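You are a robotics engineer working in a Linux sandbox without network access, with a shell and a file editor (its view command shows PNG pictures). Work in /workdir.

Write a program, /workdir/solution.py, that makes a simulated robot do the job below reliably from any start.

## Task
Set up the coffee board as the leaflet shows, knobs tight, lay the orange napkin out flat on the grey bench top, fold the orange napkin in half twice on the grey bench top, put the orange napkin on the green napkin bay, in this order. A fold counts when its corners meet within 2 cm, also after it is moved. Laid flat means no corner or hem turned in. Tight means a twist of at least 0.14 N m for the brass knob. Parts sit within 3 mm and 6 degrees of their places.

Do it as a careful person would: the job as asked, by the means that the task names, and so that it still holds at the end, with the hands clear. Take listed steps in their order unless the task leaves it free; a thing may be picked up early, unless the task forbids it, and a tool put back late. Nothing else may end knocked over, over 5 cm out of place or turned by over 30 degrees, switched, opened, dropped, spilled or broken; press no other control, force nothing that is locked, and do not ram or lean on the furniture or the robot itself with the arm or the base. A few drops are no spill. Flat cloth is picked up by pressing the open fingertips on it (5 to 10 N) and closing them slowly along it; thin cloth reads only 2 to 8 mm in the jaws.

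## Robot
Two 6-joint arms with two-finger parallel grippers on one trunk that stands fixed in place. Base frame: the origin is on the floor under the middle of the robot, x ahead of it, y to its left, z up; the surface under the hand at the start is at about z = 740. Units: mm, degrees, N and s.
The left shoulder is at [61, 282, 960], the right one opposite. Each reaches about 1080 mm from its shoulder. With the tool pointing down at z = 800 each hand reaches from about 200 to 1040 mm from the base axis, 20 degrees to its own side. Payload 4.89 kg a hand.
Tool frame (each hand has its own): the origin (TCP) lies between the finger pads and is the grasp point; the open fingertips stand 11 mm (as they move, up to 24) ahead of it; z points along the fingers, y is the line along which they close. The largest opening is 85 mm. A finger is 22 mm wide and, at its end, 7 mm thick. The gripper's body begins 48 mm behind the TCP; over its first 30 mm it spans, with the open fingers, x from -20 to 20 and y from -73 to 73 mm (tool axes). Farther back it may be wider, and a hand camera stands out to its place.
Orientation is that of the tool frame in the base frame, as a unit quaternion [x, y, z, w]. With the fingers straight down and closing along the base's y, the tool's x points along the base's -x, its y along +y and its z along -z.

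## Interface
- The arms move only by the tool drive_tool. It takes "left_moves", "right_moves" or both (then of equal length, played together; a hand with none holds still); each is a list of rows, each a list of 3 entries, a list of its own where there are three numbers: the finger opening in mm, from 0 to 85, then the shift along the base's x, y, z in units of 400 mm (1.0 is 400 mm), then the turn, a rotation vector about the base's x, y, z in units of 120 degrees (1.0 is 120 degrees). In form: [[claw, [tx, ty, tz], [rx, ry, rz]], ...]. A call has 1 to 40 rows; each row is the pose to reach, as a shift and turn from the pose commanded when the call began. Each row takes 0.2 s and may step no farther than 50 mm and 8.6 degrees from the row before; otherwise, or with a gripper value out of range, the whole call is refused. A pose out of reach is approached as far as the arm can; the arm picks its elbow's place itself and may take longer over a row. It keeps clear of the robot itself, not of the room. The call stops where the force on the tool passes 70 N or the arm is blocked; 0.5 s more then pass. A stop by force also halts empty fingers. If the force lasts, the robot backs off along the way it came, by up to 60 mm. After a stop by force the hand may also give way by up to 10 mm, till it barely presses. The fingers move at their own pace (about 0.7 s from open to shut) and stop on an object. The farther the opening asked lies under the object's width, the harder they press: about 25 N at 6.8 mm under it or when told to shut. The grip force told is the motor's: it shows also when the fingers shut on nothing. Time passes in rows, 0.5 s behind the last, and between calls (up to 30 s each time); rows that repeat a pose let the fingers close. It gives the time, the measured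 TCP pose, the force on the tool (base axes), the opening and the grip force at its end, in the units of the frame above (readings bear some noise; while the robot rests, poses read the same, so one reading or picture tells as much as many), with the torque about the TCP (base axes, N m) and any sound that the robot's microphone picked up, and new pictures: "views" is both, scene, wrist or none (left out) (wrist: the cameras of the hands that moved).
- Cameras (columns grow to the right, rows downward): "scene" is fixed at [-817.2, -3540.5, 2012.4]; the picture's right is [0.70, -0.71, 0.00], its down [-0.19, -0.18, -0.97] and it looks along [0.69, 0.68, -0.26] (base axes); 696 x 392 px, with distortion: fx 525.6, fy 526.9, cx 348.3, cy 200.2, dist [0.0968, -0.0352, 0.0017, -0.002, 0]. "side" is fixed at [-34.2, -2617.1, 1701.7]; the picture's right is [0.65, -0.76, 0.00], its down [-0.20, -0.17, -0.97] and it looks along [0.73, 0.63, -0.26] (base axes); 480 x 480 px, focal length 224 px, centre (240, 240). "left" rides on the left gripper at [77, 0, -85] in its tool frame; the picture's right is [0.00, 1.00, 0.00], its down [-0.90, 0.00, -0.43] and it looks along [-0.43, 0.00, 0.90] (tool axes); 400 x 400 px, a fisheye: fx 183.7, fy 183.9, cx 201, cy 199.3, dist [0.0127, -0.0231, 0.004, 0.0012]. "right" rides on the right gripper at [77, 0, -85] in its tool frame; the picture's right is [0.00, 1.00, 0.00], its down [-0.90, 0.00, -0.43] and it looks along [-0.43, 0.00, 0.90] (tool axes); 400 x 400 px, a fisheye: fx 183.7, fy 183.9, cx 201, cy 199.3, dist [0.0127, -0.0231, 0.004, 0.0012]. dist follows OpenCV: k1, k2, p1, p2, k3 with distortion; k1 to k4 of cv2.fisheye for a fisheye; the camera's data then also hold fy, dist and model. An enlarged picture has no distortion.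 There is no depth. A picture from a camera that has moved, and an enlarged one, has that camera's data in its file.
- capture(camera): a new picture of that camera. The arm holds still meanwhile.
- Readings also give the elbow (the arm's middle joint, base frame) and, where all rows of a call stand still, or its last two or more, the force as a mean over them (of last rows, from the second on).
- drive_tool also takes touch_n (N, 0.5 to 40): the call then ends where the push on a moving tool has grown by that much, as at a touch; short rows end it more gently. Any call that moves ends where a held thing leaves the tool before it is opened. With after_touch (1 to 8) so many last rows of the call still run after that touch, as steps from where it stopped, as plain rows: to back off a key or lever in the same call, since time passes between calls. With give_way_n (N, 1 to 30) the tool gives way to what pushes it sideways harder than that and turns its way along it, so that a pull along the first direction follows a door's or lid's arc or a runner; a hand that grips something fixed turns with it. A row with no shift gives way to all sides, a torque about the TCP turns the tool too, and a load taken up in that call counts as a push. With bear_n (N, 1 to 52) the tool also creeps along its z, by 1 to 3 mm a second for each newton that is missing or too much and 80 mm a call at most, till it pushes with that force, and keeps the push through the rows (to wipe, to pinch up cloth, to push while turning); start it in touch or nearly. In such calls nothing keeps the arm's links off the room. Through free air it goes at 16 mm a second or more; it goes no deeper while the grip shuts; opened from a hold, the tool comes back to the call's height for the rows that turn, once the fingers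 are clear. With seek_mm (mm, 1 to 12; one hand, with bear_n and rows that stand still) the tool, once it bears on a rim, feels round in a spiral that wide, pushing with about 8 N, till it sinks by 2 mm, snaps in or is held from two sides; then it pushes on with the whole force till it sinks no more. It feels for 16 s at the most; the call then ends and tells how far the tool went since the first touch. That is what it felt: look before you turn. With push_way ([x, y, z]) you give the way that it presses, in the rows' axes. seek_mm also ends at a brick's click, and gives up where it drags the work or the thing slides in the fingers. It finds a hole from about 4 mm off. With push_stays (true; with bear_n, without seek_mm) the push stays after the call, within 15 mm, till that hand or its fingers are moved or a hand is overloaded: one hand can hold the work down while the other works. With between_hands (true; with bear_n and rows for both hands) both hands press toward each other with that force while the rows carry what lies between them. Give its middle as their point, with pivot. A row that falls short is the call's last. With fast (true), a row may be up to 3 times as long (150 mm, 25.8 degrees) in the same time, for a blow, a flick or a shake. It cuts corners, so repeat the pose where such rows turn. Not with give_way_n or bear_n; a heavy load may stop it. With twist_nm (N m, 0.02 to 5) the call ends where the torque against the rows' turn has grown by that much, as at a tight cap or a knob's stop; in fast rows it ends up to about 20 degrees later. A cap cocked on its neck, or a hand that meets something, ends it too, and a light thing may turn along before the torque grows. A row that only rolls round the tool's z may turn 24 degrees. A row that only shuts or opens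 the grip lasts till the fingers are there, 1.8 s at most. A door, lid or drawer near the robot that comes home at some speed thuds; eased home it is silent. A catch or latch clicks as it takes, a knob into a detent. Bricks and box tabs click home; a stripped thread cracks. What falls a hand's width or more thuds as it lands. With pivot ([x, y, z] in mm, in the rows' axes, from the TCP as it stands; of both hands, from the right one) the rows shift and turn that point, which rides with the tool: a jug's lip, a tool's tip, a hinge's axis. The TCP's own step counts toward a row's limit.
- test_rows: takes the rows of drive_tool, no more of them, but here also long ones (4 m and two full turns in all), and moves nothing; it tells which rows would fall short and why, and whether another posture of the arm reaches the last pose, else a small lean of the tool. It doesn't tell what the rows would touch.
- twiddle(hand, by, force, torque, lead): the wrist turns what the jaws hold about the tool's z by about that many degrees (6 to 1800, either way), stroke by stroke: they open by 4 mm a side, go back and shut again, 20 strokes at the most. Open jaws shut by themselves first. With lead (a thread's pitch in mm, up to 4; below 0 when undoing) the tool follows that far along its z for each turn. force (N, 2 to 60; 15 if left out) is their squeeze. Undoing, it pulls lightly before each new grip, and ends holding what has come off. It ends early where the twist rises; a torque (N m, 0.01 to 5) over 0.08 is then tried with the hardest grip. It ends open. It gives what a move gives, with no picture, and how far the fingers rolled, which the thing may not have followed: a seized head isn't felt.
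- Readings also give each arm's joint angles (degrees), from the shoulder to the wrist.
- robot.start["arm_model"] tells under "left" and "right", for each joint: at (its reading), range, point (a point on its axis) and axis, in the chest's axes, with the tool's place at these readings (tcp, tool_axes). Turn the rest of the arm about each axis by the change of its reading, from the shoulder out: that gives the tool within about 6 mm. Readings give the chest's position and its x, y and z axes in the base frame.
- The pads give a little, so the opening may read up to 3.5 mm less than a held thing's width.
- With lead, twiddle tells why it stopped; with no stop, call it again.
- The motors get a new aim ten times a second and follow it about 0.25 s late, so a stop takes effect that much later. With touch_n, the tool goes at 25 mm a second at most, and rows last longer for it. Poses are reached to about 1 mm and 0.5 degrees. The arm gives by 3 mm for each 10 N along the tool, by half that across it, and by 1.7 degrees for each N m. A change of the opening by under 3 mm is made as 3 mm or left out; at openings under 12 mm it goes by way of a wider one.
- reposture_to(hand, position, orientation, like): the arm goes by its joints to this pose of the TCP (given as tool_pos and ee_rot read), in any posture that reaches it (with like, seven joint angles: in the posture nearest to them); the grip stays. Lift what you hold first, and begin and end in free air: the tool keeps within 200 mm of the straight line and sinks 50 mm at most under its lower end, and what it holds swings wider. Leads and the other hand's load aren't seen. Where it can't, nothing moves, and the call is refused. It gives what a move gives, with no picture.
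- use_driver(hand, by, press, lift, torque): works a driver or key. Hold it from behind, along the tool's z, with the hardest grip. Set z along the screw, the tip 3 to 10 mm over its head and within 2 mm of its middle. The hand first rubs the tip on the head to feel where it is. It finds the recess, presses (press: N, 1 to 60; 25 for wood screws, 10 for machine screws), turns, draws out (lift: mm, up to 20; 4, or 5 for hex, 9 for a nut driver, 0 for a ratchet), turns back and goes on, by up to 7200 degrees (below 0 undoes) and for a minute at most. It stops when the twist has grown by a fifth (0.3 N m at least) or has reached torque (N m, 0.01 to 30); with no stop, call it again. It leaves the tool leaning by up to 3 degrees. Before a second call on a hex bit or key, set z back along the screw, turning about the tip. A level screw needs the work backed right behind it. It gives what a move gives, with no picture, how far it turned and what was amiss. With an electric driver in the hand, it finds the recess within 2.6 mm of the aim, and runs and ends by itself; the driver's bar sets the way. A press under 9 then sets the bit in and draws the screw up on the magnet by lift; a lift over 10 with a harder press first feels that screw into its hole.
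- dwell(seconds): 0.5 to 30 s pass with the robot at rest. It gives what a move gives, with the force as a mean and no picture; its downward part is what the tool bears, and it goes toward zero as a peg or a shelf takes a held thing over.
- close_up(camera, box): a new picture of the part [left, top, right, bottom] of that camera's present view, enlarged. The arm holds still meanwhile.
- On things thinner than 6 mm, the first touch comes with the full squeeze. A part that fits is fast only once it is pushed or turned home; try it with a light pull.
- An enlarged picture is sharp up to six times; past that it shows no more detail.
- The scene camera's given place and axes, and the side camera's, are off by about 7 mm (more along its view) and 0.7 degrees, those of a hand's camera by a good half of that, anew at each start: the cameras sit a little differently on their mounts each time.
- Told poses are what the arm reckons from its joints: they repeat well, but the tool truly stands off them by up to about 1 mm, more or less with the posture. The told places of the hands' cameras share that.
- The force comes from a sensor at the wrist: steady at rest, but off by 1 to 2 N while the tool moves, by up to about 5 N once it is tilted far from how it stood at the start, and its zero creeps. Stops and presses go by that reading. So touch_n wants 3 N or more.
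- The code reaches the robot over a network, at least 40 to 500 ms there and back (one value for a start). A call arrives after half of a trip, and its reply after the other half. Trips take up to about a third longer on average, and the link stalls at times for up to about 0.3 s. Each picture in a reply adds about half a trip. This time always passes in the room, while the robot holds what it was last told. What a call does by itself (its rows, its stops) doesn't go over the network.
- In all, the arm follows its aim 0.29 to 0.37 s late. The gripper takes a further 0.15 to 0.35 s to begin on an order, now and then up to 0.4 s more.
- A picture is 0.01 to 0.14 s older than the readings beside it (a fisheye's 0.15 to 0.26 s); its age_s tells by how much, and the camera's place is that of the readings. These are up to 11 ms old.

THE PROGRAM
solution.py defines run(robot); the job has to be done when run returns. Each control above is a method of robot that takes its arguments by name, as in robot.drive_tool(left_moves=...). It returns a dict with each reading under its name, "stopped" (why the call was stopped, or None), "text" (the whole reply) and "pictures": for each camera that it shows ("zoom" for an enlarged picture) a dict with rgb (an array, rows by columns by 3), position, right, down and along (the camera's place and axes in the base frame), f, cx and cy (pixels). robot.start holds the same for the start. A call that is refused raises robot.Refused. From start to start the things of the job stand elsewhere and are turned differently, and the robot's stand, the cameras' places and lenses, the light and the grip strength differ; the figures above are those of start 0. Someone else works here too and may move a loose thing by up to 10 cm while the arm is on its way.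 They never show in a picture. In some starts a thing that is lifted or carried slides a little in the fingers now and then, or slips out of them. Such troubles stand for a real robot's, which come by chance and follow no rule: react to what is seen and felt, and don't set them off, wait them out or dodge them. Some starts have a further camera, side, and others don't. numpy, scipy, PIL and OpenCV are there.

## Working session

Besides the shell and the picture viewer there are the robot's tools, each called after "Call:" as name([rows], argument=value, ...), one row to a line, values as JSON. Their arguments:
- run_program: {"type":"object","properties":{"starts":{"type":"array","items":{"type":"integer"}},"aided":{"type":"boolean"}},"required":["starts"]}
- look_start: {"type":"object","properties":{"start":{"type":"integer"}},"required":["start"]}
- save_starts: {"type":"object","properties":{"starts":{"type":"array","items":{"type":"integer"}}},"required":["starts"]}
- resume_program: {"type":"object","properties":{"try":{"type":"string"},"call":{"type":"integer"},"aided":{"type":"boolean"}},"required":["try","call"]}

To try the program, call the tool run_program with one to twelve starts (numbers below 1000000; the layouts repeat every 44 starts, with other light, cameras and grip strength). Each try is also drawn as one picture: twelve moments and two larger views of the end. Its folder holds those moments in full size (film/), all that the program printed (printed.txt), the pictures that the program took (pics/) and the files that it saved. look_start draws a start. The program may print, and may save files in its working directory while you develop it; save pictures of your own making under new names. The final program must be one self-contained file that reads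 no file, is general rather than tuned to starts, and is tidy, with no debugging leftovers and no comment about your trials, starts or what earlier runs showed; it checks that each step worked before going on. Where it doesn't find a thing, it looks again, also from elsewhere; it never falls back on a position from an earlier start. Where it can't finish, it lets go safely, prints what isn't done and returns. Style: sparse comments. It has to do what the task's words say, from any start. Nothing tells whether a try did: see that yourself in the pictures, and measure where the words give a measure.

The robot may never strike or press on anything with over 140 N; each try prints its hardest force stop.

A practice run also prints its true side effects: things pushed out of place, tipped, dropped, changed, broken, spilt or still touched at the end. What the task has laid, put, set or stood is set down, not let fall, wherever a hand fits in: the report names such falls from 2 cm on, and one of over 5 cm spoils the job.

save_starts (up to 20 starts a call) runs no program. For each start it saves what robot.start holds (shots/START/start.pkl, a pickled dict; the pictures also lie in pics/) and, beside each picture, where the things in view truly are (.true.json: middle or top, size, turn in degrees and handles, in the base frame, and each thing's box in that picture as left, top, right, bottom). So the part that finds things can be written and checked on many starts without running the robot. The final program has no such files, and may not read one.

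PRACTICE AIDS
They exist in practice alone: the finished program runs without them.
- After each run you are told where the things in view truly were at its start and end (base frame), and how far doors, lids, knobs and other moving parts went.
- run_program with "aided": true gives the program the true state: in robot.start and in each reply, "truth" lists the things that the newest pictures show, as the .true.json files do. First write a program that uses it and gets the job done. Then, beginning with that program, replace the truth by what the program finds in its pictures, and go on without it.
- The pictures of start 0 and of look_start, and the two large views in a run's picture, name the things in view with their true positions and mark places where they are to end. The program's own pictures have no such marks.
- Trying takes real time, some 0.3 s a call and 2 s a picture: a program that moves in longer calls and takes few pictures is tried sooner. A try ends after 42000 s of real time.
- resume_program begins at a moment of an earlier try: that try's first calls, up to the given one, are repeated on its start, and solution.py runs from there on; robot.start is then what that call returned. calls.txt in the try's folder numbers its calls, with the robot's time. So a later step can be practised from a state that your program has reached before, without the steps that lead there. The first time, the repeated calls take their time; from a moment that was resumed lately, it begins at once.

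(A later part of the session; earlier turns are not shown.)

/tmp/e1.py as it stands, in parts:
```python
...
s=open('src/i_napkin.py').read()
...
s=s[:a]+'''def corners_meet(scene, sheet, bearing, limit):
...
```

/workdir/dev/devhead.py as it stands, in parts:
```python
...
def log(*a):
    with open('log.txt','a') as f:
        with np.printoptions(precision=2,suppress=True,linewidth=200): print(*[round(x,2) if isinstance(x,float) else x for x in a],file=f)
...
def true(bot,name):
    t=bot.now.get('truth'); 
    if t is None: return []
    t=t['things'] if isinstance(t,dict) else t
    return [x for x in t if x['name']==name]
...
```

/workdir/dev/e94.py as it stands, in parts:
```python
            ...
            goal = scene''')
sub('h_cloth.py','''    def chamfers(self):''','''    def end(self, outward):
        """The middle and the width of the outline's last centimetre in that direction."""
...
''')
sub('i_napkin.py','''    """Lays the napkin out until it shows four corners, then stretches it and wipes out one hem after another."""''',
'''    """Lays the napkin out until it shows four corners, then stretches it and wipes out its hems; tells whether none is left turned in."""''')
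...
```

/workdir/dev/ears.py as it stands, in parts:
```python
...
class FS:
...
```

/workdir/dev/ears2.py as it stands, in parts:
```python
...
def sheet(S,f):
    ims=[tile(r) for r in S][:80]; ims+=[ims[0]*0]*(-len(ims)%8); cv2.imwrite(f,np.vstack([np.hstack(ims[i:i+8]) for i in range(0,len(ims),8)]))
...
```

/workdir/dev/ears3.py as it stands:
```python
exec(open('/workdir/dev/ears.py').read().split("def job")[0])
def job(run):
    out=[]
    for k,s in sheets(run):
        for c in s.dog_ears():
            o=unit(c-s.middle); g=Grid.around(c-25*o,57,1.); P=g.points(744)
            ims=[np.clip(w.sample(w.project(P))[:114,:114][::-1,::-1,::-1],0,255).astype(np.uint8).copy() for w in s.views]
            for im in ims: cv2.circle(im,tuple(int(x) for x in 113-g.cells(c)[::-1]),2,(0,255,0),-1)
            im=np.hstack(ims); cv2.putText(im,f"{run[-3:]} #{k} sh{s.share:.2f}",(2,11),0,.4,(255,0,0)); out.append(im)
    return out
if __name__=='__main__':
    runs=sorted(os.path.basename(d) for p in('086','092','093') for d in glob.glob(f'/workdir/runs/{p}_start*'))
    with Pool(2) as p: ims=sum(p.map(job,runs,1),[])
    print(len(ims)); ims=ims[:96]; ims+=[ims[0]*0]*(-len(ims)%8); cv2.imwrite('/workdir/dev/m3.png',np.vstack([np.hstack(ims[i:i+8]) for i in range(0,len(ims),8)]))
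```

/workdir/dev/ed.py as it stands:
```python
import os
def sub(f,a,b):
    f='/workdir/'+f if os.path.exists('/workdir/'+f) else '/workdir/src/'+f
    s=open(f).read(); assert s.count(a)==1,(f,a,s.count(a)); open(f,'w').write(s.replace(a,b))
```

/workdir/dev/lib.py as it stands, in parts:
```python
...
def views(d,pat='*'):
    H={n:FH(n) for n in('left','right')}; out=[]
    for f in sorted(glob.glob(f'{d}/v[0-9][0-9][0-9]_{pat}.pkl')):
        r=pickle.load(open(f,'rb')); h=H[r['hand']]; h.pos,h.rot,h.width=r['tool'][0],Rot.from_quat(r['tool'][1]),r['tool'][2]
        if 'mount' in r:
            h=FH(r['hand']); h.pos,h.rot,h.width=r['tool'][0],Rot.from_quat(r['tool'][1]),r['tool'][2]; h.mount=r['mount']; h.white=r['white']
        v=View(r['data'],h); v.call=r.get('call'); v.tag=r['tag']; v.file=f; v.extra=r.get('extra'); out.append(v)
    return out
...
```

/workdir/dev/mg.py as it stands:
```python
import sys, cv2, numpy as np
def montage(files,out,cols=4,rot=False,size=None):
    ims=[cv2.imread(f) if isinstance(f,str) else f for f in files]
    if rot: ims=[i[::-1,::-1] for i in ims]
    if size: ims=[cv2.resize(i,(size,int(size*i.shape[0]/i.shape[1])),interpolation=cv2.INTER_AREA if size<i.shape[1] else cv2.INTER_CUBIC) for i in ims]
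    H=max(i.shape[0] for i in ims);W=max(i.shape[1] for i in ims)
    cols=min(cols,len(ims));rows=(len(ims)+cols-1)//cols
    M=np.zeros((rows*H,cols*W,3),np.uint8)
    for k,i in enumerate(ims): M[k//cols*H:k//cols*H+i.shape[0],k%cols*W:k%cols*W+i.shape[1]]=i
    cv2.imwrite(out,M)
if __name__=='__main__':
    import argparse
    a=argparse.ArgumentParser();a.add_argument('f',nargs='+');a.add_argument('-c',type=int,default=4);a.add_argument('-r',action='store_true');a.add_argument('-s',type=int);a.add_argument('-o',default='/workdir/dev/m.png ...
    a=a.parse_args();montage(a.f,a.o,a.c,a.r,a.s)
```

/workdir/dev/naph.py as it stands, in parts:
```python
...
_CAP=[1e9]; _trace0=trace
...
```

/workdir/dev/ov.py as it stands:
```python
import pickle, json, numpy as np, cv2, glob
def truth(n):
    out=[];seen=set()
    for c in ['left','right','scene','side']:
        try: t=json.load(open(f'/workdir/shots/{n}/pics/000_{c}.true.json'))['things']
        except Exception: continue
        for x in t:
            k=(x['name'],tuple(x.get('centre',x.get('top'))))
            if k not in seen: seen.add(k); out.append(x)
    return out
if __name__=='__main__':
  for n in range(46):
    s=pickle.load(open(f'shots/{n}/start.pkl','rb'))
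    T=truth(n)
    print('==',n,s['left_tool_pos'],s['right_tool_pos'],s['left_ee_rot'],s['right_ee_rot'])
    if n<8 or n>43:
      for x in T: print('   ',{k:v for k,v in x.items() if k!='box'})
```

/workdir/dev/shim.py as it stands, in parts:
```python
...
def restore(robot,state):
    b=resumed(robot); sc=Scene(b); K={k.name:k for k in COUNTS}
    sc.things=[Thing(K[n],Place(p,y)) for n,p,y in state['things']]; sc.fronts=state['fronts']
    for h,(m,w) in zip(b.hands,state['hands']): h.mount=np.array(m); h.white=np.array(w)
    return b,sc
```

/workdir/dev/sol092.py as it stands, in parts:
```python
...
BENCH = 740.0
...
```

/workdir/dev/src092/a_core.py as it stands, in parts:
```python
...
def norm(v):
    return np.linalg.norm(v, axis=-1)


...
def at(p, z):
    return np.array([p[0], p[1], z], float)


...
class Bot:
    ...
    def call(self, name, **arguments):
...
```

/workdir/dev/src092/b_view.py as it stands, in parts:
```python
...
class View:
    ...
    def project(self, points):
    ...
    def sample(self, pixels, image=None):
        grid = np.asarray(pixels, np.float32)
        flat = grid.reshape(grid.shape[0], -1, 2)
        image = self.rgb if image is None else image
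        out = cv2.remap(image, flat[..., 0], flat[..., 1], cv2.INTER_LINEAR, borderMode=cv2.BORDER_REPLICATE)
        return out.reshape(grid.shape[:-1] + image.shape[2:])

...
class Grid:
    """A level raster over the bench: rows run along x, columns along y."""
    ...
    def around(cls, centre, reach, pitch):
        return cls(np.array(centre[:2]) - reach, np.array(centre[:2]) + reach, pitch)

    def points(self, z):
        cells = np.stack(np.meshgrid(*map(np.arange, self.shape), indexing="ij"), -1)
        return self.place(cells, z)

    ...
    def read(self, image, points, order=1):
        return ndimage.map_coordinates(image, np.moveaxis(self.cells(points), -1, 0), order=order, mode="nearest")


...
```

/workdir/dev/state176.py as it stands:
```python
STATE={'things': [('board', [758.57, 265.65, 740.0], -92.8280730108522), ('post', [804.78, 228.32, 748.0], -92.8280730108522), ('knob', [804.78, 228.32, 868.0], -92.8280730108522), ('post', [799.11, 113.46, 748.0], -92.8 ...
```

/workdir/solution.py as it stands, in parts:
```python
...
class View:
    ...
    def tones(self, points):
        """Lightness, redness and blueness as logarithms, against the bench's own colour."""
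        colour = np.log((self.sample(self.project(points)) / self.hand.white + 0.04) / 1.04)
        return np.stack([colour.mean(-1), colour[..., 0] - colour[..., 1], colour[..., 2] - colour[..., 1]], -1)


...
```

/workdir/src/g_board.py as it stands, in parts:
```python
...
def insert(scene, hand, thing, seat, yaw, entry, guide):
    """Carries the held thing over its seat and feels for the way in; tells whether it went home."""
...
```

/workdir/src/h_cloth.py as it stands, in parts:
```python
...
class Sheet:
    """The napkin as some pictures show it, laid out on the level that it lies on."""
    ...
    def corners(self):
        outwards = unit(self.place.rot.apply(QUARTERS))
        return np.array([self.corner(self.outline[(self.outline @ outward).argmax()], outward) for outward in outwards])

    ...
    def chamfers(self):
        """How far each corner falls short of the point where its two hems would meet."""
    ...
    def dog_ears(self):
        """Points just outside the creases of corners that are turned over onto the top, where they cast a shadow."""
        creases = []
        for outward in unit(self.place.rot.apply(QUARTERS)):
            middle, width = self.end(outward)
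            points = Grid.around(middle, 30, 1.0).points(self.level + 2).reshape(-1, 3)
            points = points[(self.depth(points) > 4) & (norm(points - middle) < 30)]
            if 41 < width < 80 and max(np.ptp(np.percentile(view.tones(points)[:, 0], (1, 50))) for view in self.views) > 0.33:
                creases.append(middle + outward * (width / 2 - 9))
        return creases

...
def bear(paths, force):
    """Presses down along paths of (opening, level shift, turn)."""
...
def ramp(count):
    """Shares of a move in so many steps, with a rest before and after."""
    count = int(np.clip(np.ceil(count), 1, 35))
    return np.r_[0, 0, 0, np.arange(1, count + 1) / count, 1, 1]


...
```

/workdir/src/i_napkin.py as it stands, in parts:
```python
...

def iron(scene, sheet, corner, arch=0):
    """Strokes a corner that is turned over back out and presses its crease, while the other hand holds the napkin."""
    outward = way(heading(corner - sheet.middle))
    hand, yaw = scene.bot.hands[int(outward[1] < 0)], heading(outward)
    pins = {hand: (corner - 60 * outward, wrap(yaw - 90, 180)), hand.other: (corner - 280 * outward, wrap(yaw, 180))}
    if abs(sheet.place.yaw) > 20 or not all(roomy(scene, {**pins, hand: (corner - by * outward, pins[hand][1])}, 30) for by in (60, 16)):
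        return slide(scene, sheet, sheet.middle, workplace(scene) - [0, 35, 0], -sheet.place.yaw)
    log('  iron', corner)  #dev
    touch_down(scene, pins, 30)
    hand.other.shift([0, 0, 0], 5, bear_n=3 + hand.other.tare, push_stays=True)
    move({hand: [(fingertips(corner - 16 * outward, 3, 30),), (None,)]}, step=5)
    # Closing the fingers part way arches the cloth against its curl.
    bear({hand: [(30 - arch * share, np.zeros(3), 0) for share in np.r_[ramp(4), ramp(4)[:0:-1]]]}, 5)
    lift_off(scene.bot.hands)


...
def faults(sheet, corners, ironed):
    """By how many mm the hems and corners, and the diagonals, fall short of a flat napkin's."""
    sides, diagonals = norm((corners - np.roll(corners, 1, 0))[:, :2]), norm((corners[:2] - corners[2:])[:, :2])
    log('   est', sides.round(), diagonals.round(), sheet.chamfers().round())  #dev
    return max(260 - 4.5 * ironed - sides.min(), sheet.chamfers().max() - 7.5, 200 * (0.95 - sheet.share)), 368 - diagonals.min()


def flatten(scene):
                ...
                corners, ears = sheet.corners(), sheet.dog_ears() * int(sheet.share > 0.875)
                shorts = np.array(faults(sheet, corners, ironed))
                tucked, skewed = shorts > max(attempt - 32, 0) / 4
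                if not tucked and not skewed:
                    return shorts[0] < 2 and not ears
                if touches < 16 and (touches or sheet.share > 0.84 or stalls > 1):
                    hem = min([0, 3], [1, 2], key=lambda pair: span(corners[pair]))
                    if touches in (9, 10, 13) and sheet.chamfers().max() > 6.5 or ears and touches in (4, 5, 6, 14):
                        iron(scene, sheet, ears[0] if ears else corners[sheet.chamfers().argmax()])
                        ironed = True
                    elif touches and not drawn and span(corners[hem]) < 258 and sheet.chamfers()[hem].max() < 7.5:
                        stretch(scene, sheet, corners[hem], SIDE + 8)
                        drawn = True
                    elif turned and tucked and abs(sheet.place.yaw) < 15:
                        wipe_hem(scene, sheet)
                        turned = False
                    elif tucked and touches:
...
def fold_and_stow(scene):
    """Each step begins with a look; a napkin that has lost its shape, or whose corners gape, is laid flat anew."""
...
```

View /workdir/dev/m3.png

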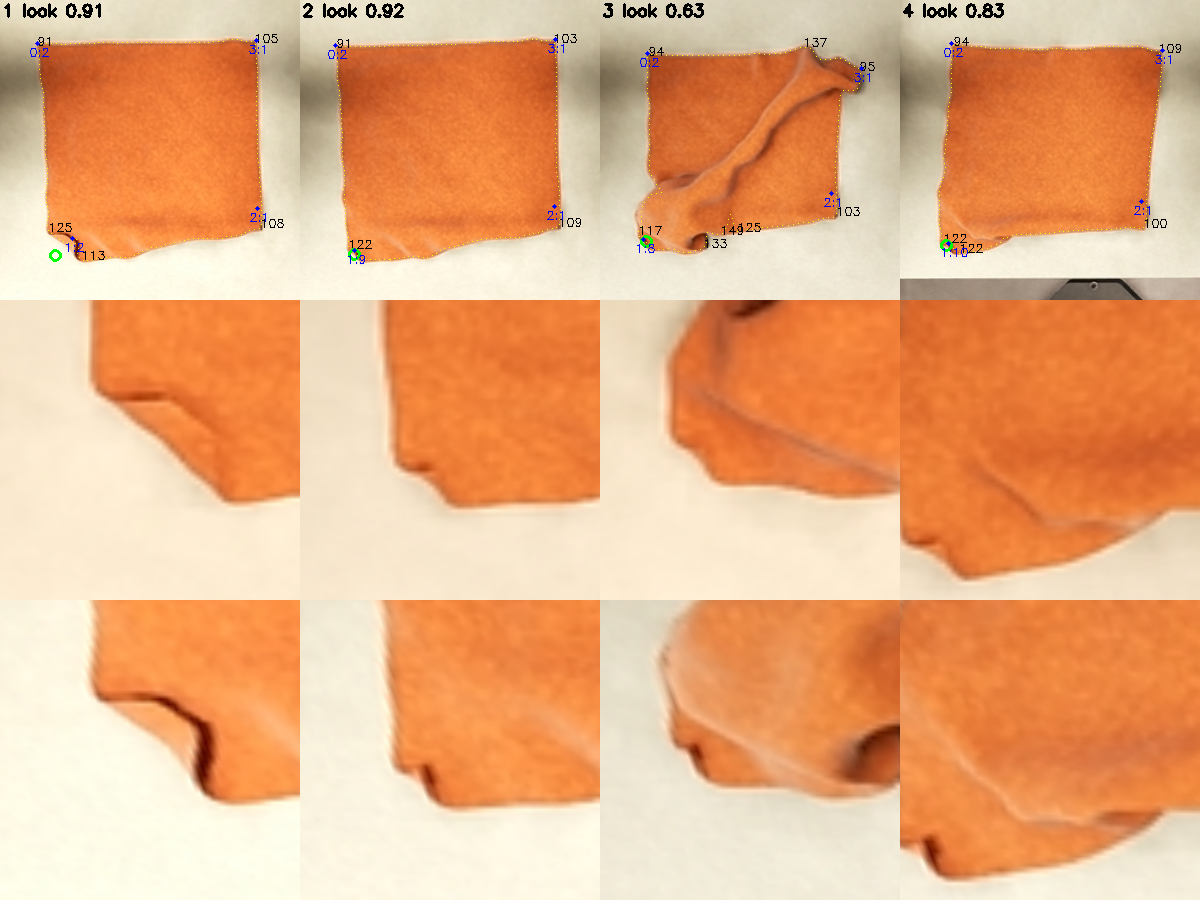

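```bash
cd /workdir && python3 - <<'E'
import sys; sys.path.insert(0,'/workdir/dev')
from ed import sub
sub('i_napkin.py','def iron(scene, sheet, corner, arch=0):','def iron(scene, sheet, corner, arched):')
sub('i_napkin.py','''    bear({hand: [(30 - arch * share, np.zeros(3), 0) for share in np.r_[ramp(4), ramp(4)[:0:-1]]]}, 5)
''','''    closings = np.r_[ramp(4), ramp(4)[:0:-1]] if arched else np.zeros(10)
    bear({hand: [(30 - 20 * closing, np.zeros(3), 0) for closing in closings]}, 5)
''')
sub('i_napkin.py','iron(scene, sheet, ears[0] if ears else corners[sheet.chamfers().argmax()])','iron(scene, sheet, ears[0] if ears else corners[sheet.chamfers().argmax()], bool(ears))')
sub('h_cloth.py','(width / 2 - 9)','(width / 2 - 16)')
sub('h_cloth.py','if 41 < width < 80','if 50 < width < 80')
sub('h_cloth.py','Points just outside the creases of corners that are turned over onto the top, where they cast a shadow.','Points just outside the creases of wide corners that are turned over onto the top, where they cast a shadow.')
E
cat > dev/n5.py <<'E'
import traceback
def run(robot):
    b,sc=restore(robot,STATE); _CAP[0]=b.now['time']+520
    b.call('capture',camera='left'); sc.cloth=np.array(true(b,'orange napkin')[0]['own_corners'])
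    try: fold_and_stow(sc)
    except Exception as e: log('TROUBLE',traceback.format_exc()[-200:])
    print(open('log.txt').read())
E
dev/mk.sh dev/naph.py dev/shim.py dev/state176.py dev/n5.py
```

```text
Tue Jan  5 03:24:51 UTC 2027
```

Call:
resume_program(try="093_start176", call=962, aided=true)

```text
start 176: the program ran to its end; ended at 2797 s after 247 calls; force stops 0; side effects: none; picture: runs/099_start176/film.png
truly, at the start (base frame, mm): coffee board middle [759.0, 265.0, 753.0], turned -93.0 degrees; stand bridge middle [826.0, -71.0, 745.0], turned -97.0 degrees; coffee dripper middle [536.0, 181.0, 771.0], turned 98.0 degrees; stand post middle [753.0, -211.0, 811.0], turned -98.0 degrees; stand post middle [745.0, -266.0, 811.0], turned -98.0 degrees; mesh filter middle [588.0, 301.0, 762.0], turned -90.0 degrees; enamel mug middle [655.0, 616.0, 770.0], turned 142.0 degrees; sugar pot middle [586.0, 405.0, 760.0], turned -62.0 degrees; milk pot middle [557.0, 95.0, 767.0], turned 105.0 degrees; small water glass middle [548.0, 22.0, 771.0], turned 79.0 degrees; sugar pot lid middle [559.0, 484.0, 752.0], turned -28.0 degrees; brass knob middle [649.0, -250.0, 748.0], turned -103.0 degrees; brass knob middle [765.0, -371.0, 748.0], turned -37.0 degrees; orange napkin middle [670.0, -99.0, 757.0], its own corners [[773.0, -19.0, 746.0], [762.0, -67.0, 742.0], [583.0, -179.0, 741.0], [547.0, -65.0, 741.0]], 35% lying open; grey bench top top [830.0, 50.0, 740.0], turned -90.0 degrees; green napkin bay top [764.0, 363.0, 748.0], turned -93.0 degrees
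truly, at the end (base frame, mm): coffee board middle [759.0, 265.0, 753.0], turned -93.0 degrees; stand bridge middle [802.0, 170.0, 863.0], turned -92.0 degrees; coffee dripper middle [803.0, 170.0, 887.0], turned 158.0 degrees; stand post middle [805.0, 227.0, 813.0], turned 175.0 degrees; stand post middle [799.0, 113.0, 813.0], turned 85.0 degrees; mesh filter middle [803.0, 170.0, 898.0], turned -63.0 degrees; enamel mug middle [792.0, 170.0, 778.0], turned -96.0 degrees; sugar pot middle [699.0, 237.0, 768.0], turned -63.0 degrees; milk pot middle [697.0, 172.0, 775.0], turned 72.0 degrees; small water glass middle [693.0, 110.0, 779.0], turned 136.0 degrees; sugar pot lid middle [700.0, 237.0, 793.0], turned -106.0 degrees; brass knob middle [799.0, 113.0, 876.0], turned -57.0 degrees; brass knob middle [805.0, 227.0, 876.0], turned -85.0 degrees; orange napkin middle [636.0, -162.0, 741.0], its own corners [[774.0, -26.0, 741.0], [505.0, -31.0, 755.0], [498.0, -296.0, 746.0], [769.0, -302.0, 741.0]], 99% lying open; grey bench top top [830.0, 50.0, 740.0], turned -90.0 degrees; green napkin bay top [765.0, 363.0, 748.0], turned -93.0 degrees
6,272] yaw 4 at [649,-128] sq [238,113] | open 0.93 sides [270,266,241,262] diag 385 348 z [1,14,5,1]
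   est [263. 266. 262. 236.] [347. 378.] [ 7.  6. 10.  3.]
  pull 0.0 [array([ 1.1, -2.1,  5.6]), array([-1.8,  1.3,  4.5])]
s20 t2611 c163 look sh 0.92 size [282,267] yaw 1 at [649,-136] sq [247,114] | open 0.9 sides [264,262,249,255] diag 363 364 z [1,14,4,1]
   est [260. 260. 265. 247.] [371. 358.] [11.  4.  8.  7.]
  pull -91.09 [array([-1.2,  0.7,  4.4]), array([ 1.3, -0.9,  5.7])]
s21 t2627 c170 look sh 0.95 size [270,283] yaw 0 at [638,-163] sq [249,118] | open 0.93 sides [262,265,250,257] diag 367 365 z [1,14,5,1]
   est [251. 261. 260. 265.] [360. 373.] [3. 8. 3. 9.]
s22 t2654 c182 look sh 0.97 size [274,277] yaw 2 at [633,-160] sq [256,111] | open 0.94 sides [269,267,257,266] diag 374 374 z [1,14,7,1]
   est [256. 262. 265. 264.] [367. 374.] [ 4.  7.  3. 10.]
  pull -92.05 [array([-2.3,  0.8,  5.8]), array([ 1.2, -0.6,  5.4])]
s23 t2670 c189 look sh 0.98 size [273,278] yaw 0 at [638,-158] sq [263,104] | open 0.97 sides [268,266,267,268] diag 389 367 z [1,14,6,1]
   est [264. 263. 264. 265.] [362. 384.] [7. 4. 8. 4.]
s24 t2697 c201 look sh 1.00 size [276,275] yaw 0 at [637,-159] sq [266,105] | open 0.98 sides [267,269,270,271] diag 386 376 z [1,14,5,1]
   est [268. 266. 267. 264.] [372. 382.] [7. 4. 9. 5.]
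  pull -90.4 [array([-1.5,  1. ,  6. ]), array([ 0.8, -0.2,  3.2])]
s25 t2713 c208 look sh 1.00 size [278,276] yaw 0 at [638,-158] sq [264,111] | open 0.98 sides [268,266,273,275] diag 382 383 z [1,14,6,1]
   est [265. 271. 268. 263.] [374. 380.] [ 4.  8.  3. 10.]
s26 t2740 c220 look sh 1.00 size [277,274] yaw 0 at [636,-157] sq [262,109] | open 1.0 sides [266,266,273,275] diag 383 381 z [1,15,6,1]
   est [264. 272. 268. 263.] [377. 378.] [3. 7. 4. 9.]
  pull -90.0 [array([-1.5,  0.6,  4.6]), array([ 0.7, -1.4,  5.8])]
s27 t2756 c227 look sh 0.99 size [275,275] yaw 0 at [636,-161] sq [263,111] | open 0.98 sides [270,264,273,274] diag 388 376 z [1,15,6,1]
   est [264. 267. 268. 268.] [370. 384.] [9. 3. 5. 3.]
s28 t2783 c239 look sh 1.00 size [275,275] yaw -0 at [636,-162] sq [261,114] | open 0.99 sides [268,265,271,276] diag 386 378 z [1,15,6,1]
   est [263. 266. 270. 266.] [372. 381.] [10.  5.  5.  3.]
  iron [506.12 -31.06 751.54]
CAPPED
TROUBLE ^^^^^^^^^^^^^^^
  File "solution.py", line 2802, in trace
    if bot.now['time']>_CAP[0]: log('CAPPED'); raise Capped()
                                               ^^^^^^^^^^^^^^
<run_path>.Capped
```

```bash
cd /workdir && grep -E "^s[0-9]|iron" runs/099_start176/log.txt | cut -c1-150 | head -26; python3 - <<'E'
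exec(open('/workdir/dev/lib.py').read())
d='runs/099_start176'; fs=sorted(glob.glob(d+'/s*_look.png'))
ims=[cv2.resize(cv2.imread(f)[:300,:300],(200,200),interpolation=cv2.INTER_AREA) for f in fs]
vs=views(d,'sheet_look')[-2:]
for c in ((510,-36),(505,-290)):
    P=Grid.around(c,40,.4).points(742); ims+=[np.clip(v.sample(v.project(P))[:200,:200][::-1,::-1,::-1],0,255).astype(np.uint8) for v in vs]
ims+=[ims[0]*0]*(-len(ims)%8); cv2.imwrite('dev/m3.png',np.vstack([np.hstack(ims[i:i+8]) for i in range(0,len(ims),8)]))
E
```

```text
s1 t2277 c4 look sh 0.92 size [273,275] yaw 2 at [666,-153] sq [232,126] | open 0.91 sides [247,234,211,273] diag 343 338 z [2,2,1,1]
s2 t2289 c11 look sh 0.87 size [279,267] yaw -0 at [664,-151] sq [225,119] | open 0.87 sides [240,236,203,266] diag 316 350 z [2,5,1,1]
s3 t2305 c18 look sh 0.86 size [264,285] yaw -1 at [645,-137] sq [221,130] | open 0.85 sides [244,232,196,263] diag 305 353 z [2,1,1,1]
s4 t2317 c25 look sh 0.86 size [264,280] yaw 0 at [641,-138] sq [224,129] | open 0.86 sides [243,229,198,266] diag 306 351 z [2,1,1,1]
s5 t2345 c37 look sh 0.89 size [278,268] yaw 3 at [632,-133] sq [225,133] | open 0.87 sides [248,239,204,271] diag 328 350 z [2,1,1,1]
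  iron [757.66  -0.54 740.  ]
s6 t2363 c46 look sh 0.86 size [263,288] yaw -3 at [641,-120] sq [216,133] | open 0.84 sides [249,237,196,264] diag 302 362 z [2,7,1,1]
s7 t2380 c53 look sh 0.83 size [263,263] yaw 7 at [648,-143] sq [228,142] | open 0.83 sides [246,238,202,265] diag 346 325 z [1,7,1,1]
s8 t2407 c65 look sh 0.86 size [260,268] yaw 6 at [641,-144] sq [230,129] | open 0.84 sides [247,240,197,268] diag 337 335 z [3,7,1,1]
s9 t2424 c72 look sh 0.90 size [281,270] yaw 0 at [638,-167] sq [221,150] | open 0.89 sides [248,237,198,272] diag 313 359 z [3,3,1,1]
s10 t2451 c84 look sh 0.91 size [277,268] yaw 0 at [633,-165] sq [225,130] | open 0.91 sides [246,240,200,272] diag 321 354 z [3,3,1,1]
  iron [ 501.84 -291.42  740.  ]
s11 t2470 c93 look sh 0.91 size [276,269] yaw 0 at [633,-166] sq [225,115] | open 0.92 sides [258,250,200,275] diag 321 371 z [3,8,1,1]
  iron [ 503.18 -293.82  742.66]
s12 t2486 c102 look sh 0.92 size [276,270] yaw 0 at [633,-167] sq [224,107] | open 0.92 sides [266,259,200,275] diag 321 381 z [3,12,1,1]
s13 t2498 c109 look sh 0.92 size [275,271] yaw 0 at [634,-167] sq [228,109] | open 0.9 sides [266,255,199,275] diag 321 378 z [3,12,1,1]
s14 t2515 c116 look sh 0.82 size [266,263] yaw 3 at [635,-162] sq [219,108] | open 0.81 sides [264,243,189,266] diag 338 338 z [1,12,1,1]
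  iron [ 738.35 -286.07  741.06]
s15 t2531 c125 look sh 0.83 size [266,263] yaw 4 at [636,-163] sq [221,106] | open 0.81 sides [264,243,191,267] diag 338 340 z [1,12,1,1]
s16 t2542 c132 look sh 0.85 size [262,268] yaw 2 at [626,-171] sq [219,111] | open 0.84 sides [262,257,195,260] diag 337 350 z [1,13,1,1]
s17 t2570 c144 look sh 0.97 size [278,270] yaw 1 at [626,-170] sq [257,108] | open 0.95 sides [267,260,266,272] diag 388 365 z [3,14,7,1]
s19 t2599 c156 look sh 0.94 size [276,272] yaw 4 at [649,-128] sq [238,113] | open 0.93 sides [270,266,241,262] diag 385 348 z [1,14,5,1]
s20 t2611 c163 look sh 0.92 size [282,267] yaw 1 at [649,-136] sq [247,114] | open 0.9 sides [264,262,249,255] diag 363 364 z [1,14,4,1]
s21 t2627 c170 look sh 0.95 size [270,283] yaw 0 at [638,-163] sq [249,118] | open 0.93 sides [262,265,250,257] diag 367 365 z [1,14,5,1]
s22 t2654 c182 look sh 0.97 size [274,277] yaw 2 at [633,-160] sq [256,111] | open 0.94 sides [269,267,257,266] diag 374 374 z [1,14,7,1]
s23 t2670 c189 look sh 0.98 size [273,278] yaw 0 at [638,-158] sq [263,104] | open 0.97 sides [268,266,267,268] diag 389 367 z [1,14,6,1]
```

View /workdir/dev/m3.png

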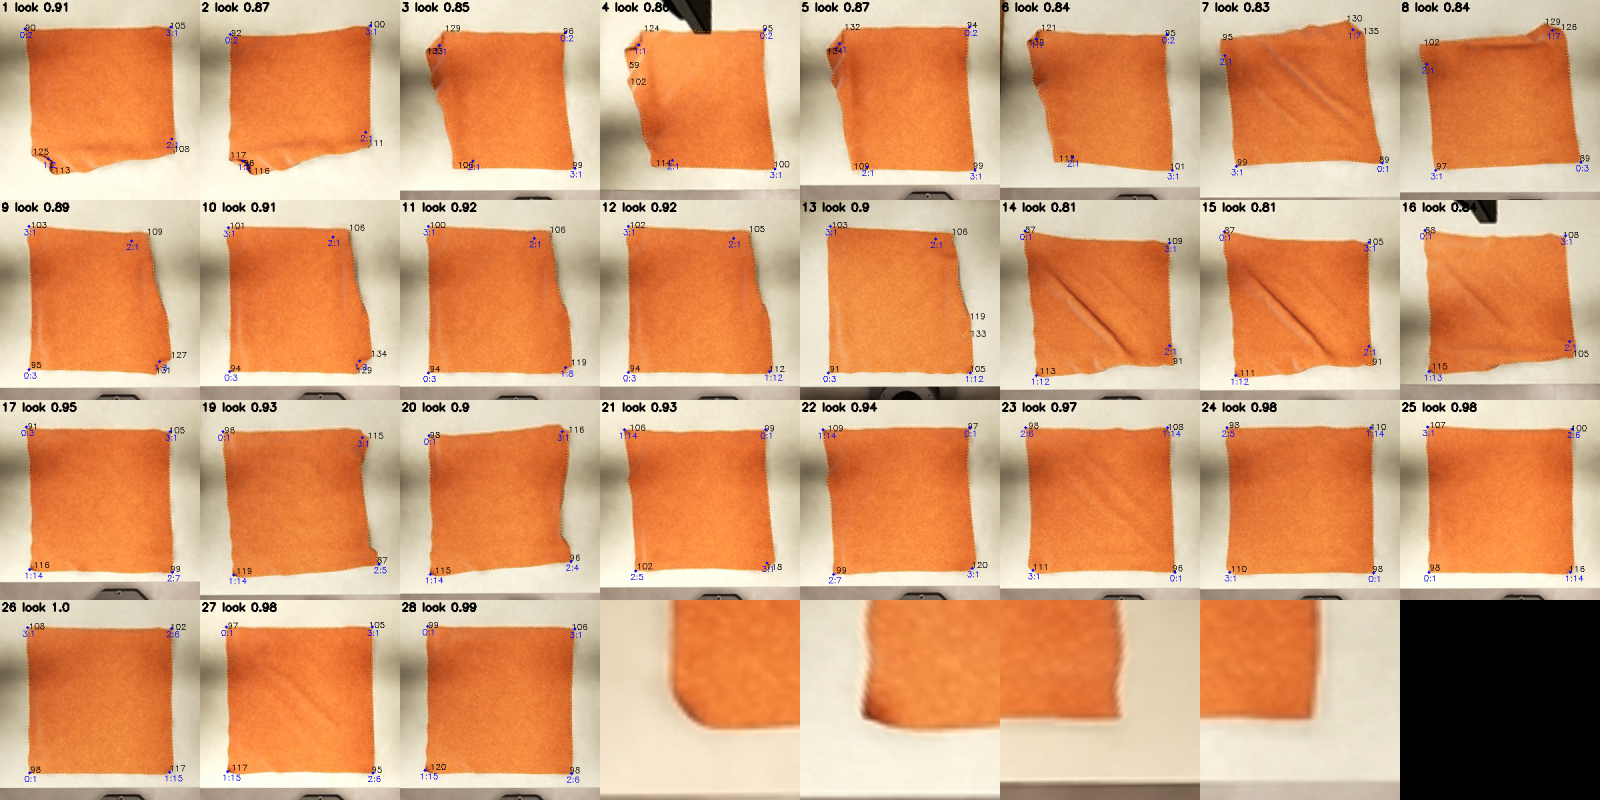

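```bash
cd /workdir && cat > dev/ears4.py <<'E'
exec(open('/workdir/dev/ears.py').read().split("def job")[0])
for d in ('095','096','097','098','099'):
    vs=views(f'/workdir/runs/{d}_start176','sheet_look')
    for j in range(0,len(vs),2):
        C=vs[j].extra; s=Sheet(FS(),vs[j:j+2],at(C.mean(0),740),330)
        if s.share<.88: continue
        try: E=s.corners()
        except Trouble: continue
        i=norm(E-C[1]).argmin()
        print(d,j//2+1,'true z %.0f sides %.0f %.0f'%(C[1,2]-740,norm(C[1]-C[0]),norm(C[1]-C[2])),'est z %.1f ch %.1f'%(E[i,2]-740,s.chamfers()[i]),'others z',np.delete(E[:,2],i)-740)
E
python3 dev/ears4.py
```

```text
095 1 true z 2 sides 247 234 est z 1.0 ch 23.6 others z [2.   1.58 9.42]
095 2 true z 18 sides 256 247 est z 5.0 ch 14.1 others z [ 1.28  2.   11.08]
095 3 true z 19 sides 257 249 est z 7.2 ch 12.8 others z [ 1.29  2.   10.31]
095 4 true z 19 sides 257 250 est z 11.3 ch 12.3 others z [ 1.04  2.   12.23]
096 1 true z 2 sides 247 234 est z 2.0 ch 23.5 others z [1.   2.16 9.41]
096 2 true z 12 sides 255 245 est z 11.2 ch 18.1 others z [ 2.01  2.   10.78]
096 3 true z 22 sides 258 250 est z 3.7 ch 12.5 others z [ 3.22  1.43 10.92]
096 4 true z 23 sides 259 251 est z 10.0 ch 12.5 others z [ 2.    1.   11.46]
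097 1 true z 2 sides 247 234 est z 2.0 ch 23.1 others z [1.05 2.55 9.41]
097 2 true z 10 sides 254 244 est z 10.1 ch 16.9 others z [ 2.    3.56 13.6 ]
098 1 true z 2 sides 247 234 est z 2.0 ch 23.2 others z [1.05 1.99 9.41]
098 2 true z 9 sides 258 251 est z 1.0 ch 6.9 others z [ 2.    1.05 11.7 ]
099 1 true z 2 sides 247 234 est z 2.0 ch 23.1 others z [1.05 2.55 9.41]
099 5 true z 1 sides 248 239 est z 4.5 ch 21.2 others z [4.51 2.94 1.  ]
099 9 true z 3 sides 248 237 est z 3.7 ch 20.8 others z [2.   1.   7.05]
099 10 true z 3 sides 246 240 est z 1.5 ch 18.3 others z [ 2.95  1.4  10.47]
099 11 true z 8 sides 258 250 est z 3.3 ch 8.5 others z [ 4.65  1.   11.2 ]
099 12 true z 12 sides 266 259 est z 8.3 ch 6.1 others z [1.6  1.   8.68]
099 13 true z 12 sides 266 255 est z 8.1 ch 4.0 others z [1.41 1.   7.06]
099 17 true z 14 sides 267 260 est z 9.3 ch 8.1 others z [3.94 1.61 5.86]
099 18 true z 14 sides 270 266 est z 10.7 ch 8.8 others z [2.02 7.68 4.28]
099 19 true z 14 sides 264 262 est z 10.0 ch 9.4 others z [1.05 3.93 3.35]
099 20 true z 14 sides 262 265 est z 10.9 ch 9.0 others z [5.28 2.   1.76]
099 21 true z 14 sides 269 267 est z 10.3 ch 9.3 others z [6.81 2.   1.  ]
099 22 true z 14 sides 268 266 est z 7.5 ch 7.7 others z [11.58  6.55  1.  ]
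099 23 true z 14 sides 267 269 est z 12.5 ch 9.0 others z [5.78 4.63 2.  ]
099 24 true z 14 sides 268 266 est z 11.0 ch 10.6 others z [1.06 1.   7.75]
099 25 true z 15 sides 266 266 est z 10.6 ch 10.3 others z [1.   1.05 8.47]
099 26 true z 15 sides 270 264 est z 9.7 ch 10.3 others z [1.99 3.83 3.56]
099 27 true z 15 sides 268 265 est z 11.8 ch 9.4 others z [1.04 5.44 6.54]
```

```bash
cd /workdir && python3 - <<'E'
import sys; sys.path.insert(0,'/workdir/dev')
from ed import sub
sub('i_napkin.py','''    return max(260 - 4.5 * ironed - sides.min(), sheet.chamfers().max() - 7.5, 200''','''    chamfers = sheet.chamfers() - 3 * ironed * (corners[:, 2] > BENCH + 7)  # a tip that was stroked out stays raised
    return max(260 - 4.5 * ironed - sides.min(), chamfers.max() - 7.5, 200''')
E
python3 dev/final.py && cp solution.py dev/sol100.py && cp -r src dev/src100 && diff dev/sol092.py solution.py; python3 -c "import solution"
```

```text
undefined set()
unused {None, '_', '__init__', '__mul__'}
2648 lines; longest 151
1717c1717
<     for _ in range(14):
---
>     for _ in range(32):
1876a1877,1881
>     def end(self, outward):
>         """The middle and the width of the outline's last centimetre in that direction."""
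>         points = self.outline[self.outline @ outward > (self.outline @ outward).max() - 10]
>         return points.mean(0), np.ptp(points @ np.cross(UP, outward))
> 
1885c1890
<             shorts.append((meeting - line[0, :2]) @ outward[:2])
---
>             shorts.append(max((meeting - line[0, :2]) @ outward[:2], self.end(outward)[1] / 2 - 13))
1887a1893,1903
>     def dog_ears(self):
>         """Points just outside the creases of wide corners that are turned over onto the top, where they cast a shadow."""
>         creases = []
>         for outward in unit(self.place.rot.apply(QUARTERS)):
>             middle, width = self.end(outward)
>             points = Grid.around(middle, 30, 1.0).points(self.level + 2).reshape(-1, 3)
>             points = points[(self.depth(points) > 4) & (norm(points - middle) < 30)]
>             if 50 < width < 80 and max(np.ptp(np.percentile(view.tones(points)[:, 0], (1, 50))) for view in self.views) > 0.33:
>                 creases.append(middle + outward * (width / 2 - 16))
>         return creases
> 
2290c2306
< def iron(scene, sheet, corner):
---
> def iron(scene, sheet, corner, arched):
2300c2316,2318
<     bear({hand: [(30, np.zeros(3), 0)] * 10}, 5)
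---
>     # Closing the fingers part way arches the cloth against its curl.
>     closings = np.r_[ramp(4), ramp(4)[:0:-1]] if arched else np.zeros(10)
>     bear({hand: [(30 - 20 * closing, np.zeros(3), 0) for closing in closings]}, 5)
2317c2335,2336
<     return max(260 - 4.5 * ironed - sides.min(), sheet.chamfers().max() - 7.5, 200 * (0.95 - sheet.share)), 368 - diagonals.min()
---
>     chamfers = sheet.chamfers() - 3 * ironed * (corners[:, 2] > BENCH + 7)  # a tip that was stroked out stays raised
>     return max(260 - 4.5 * ironed - sides.min(), chamfers.max() - 7.5, 200 * (0.95 - sheet.share)), 368 - diagonals.min()
2321c2340
<     """Lays the napkin out until it shows four corners, then stretches it and wipes out one hem after another."""
---
>     """Lays the napkin out until it shows four corners, then stretches it and wipes out its hems; tells whether none is left turned in."""
2329,2330c2348,2350
<                 corners = sheet.corners()
<                 tucked, skewed = np.array(faults(sheet, corners, ironed)) > max(attempt - 32, 0) / 4
---
>                 corners, ears = sheet.corners(), sheet.dog_ears() * int(sheet.share > 0.875)
>                 shorts = np.array(faults(sheet, corners, ironed))
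>                 tucked, skewed = shorts > max(attempt - 32, 0) / 4
2332c2352
<                     return
---
>                     return shorts[0] < 2 and not ears
2335,2336c2355,2356
<                     if touches in (9, 10, 13) and sheet.chamfers().max() > 6.5:
<                         iron(scene, sheet, corners[sheet.chamfers().argmax()])
---
>                     if touches in (9, 10, 13) and sheet.chamfers().max() > 6.5 or ears and touches in (4, 5, 6, 14):
>                         iron(scene, sheet, ears[0] if ears else corners[sheet.chamfers().argmax()], bool(ears))
2551c2571
<     scene.cloth = np.zeros((0, 3))
---
>     scene.cloth, flat = np.zeros((0, 3)), False
2555a2576,2577
>                     if not flat:
>                         print("Not done: laying the napkin quite flat (a corner or hem may have stayed turned in).")
2559c2581
<                 flatten(scene)
---
>                 flat = flatten(scene)
```

```bash
cd /workdir && python3 - <<'E'
import sys; sys.path.insert(0,'/workdir/dev')
from ed import sub
sub('h_cloth.py','''            if 50 < width < 80 and max(np.ptp(np.percentile(view.tones(points)[:, 0], (1, 50))) for view in self.views) > 0.33:
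''','''            shadows = [np.ptp(np.percentile(view.tones(points)[:, 0], (1, 50))) for view in self.views if len(points)]
            if 50 < width < 80 and max(shadows, default=0) > 0.33:
''')
sub('i_napkin.py','sheet.dog_ears() * int(sheet.share > 0.875)','sheet.dog_ears() if sheet.share > 0.875 else []')
E
python3 dev/final.py && cp solution.py dev/sol100.py && cp src/* dev/src100/ && python3 dev/ears3.py && python3 -c "import solution"
```

```text
undefined set()
unused {None, '_', '__mul__', '__init__'}
2649 lines; longest 151
51
```

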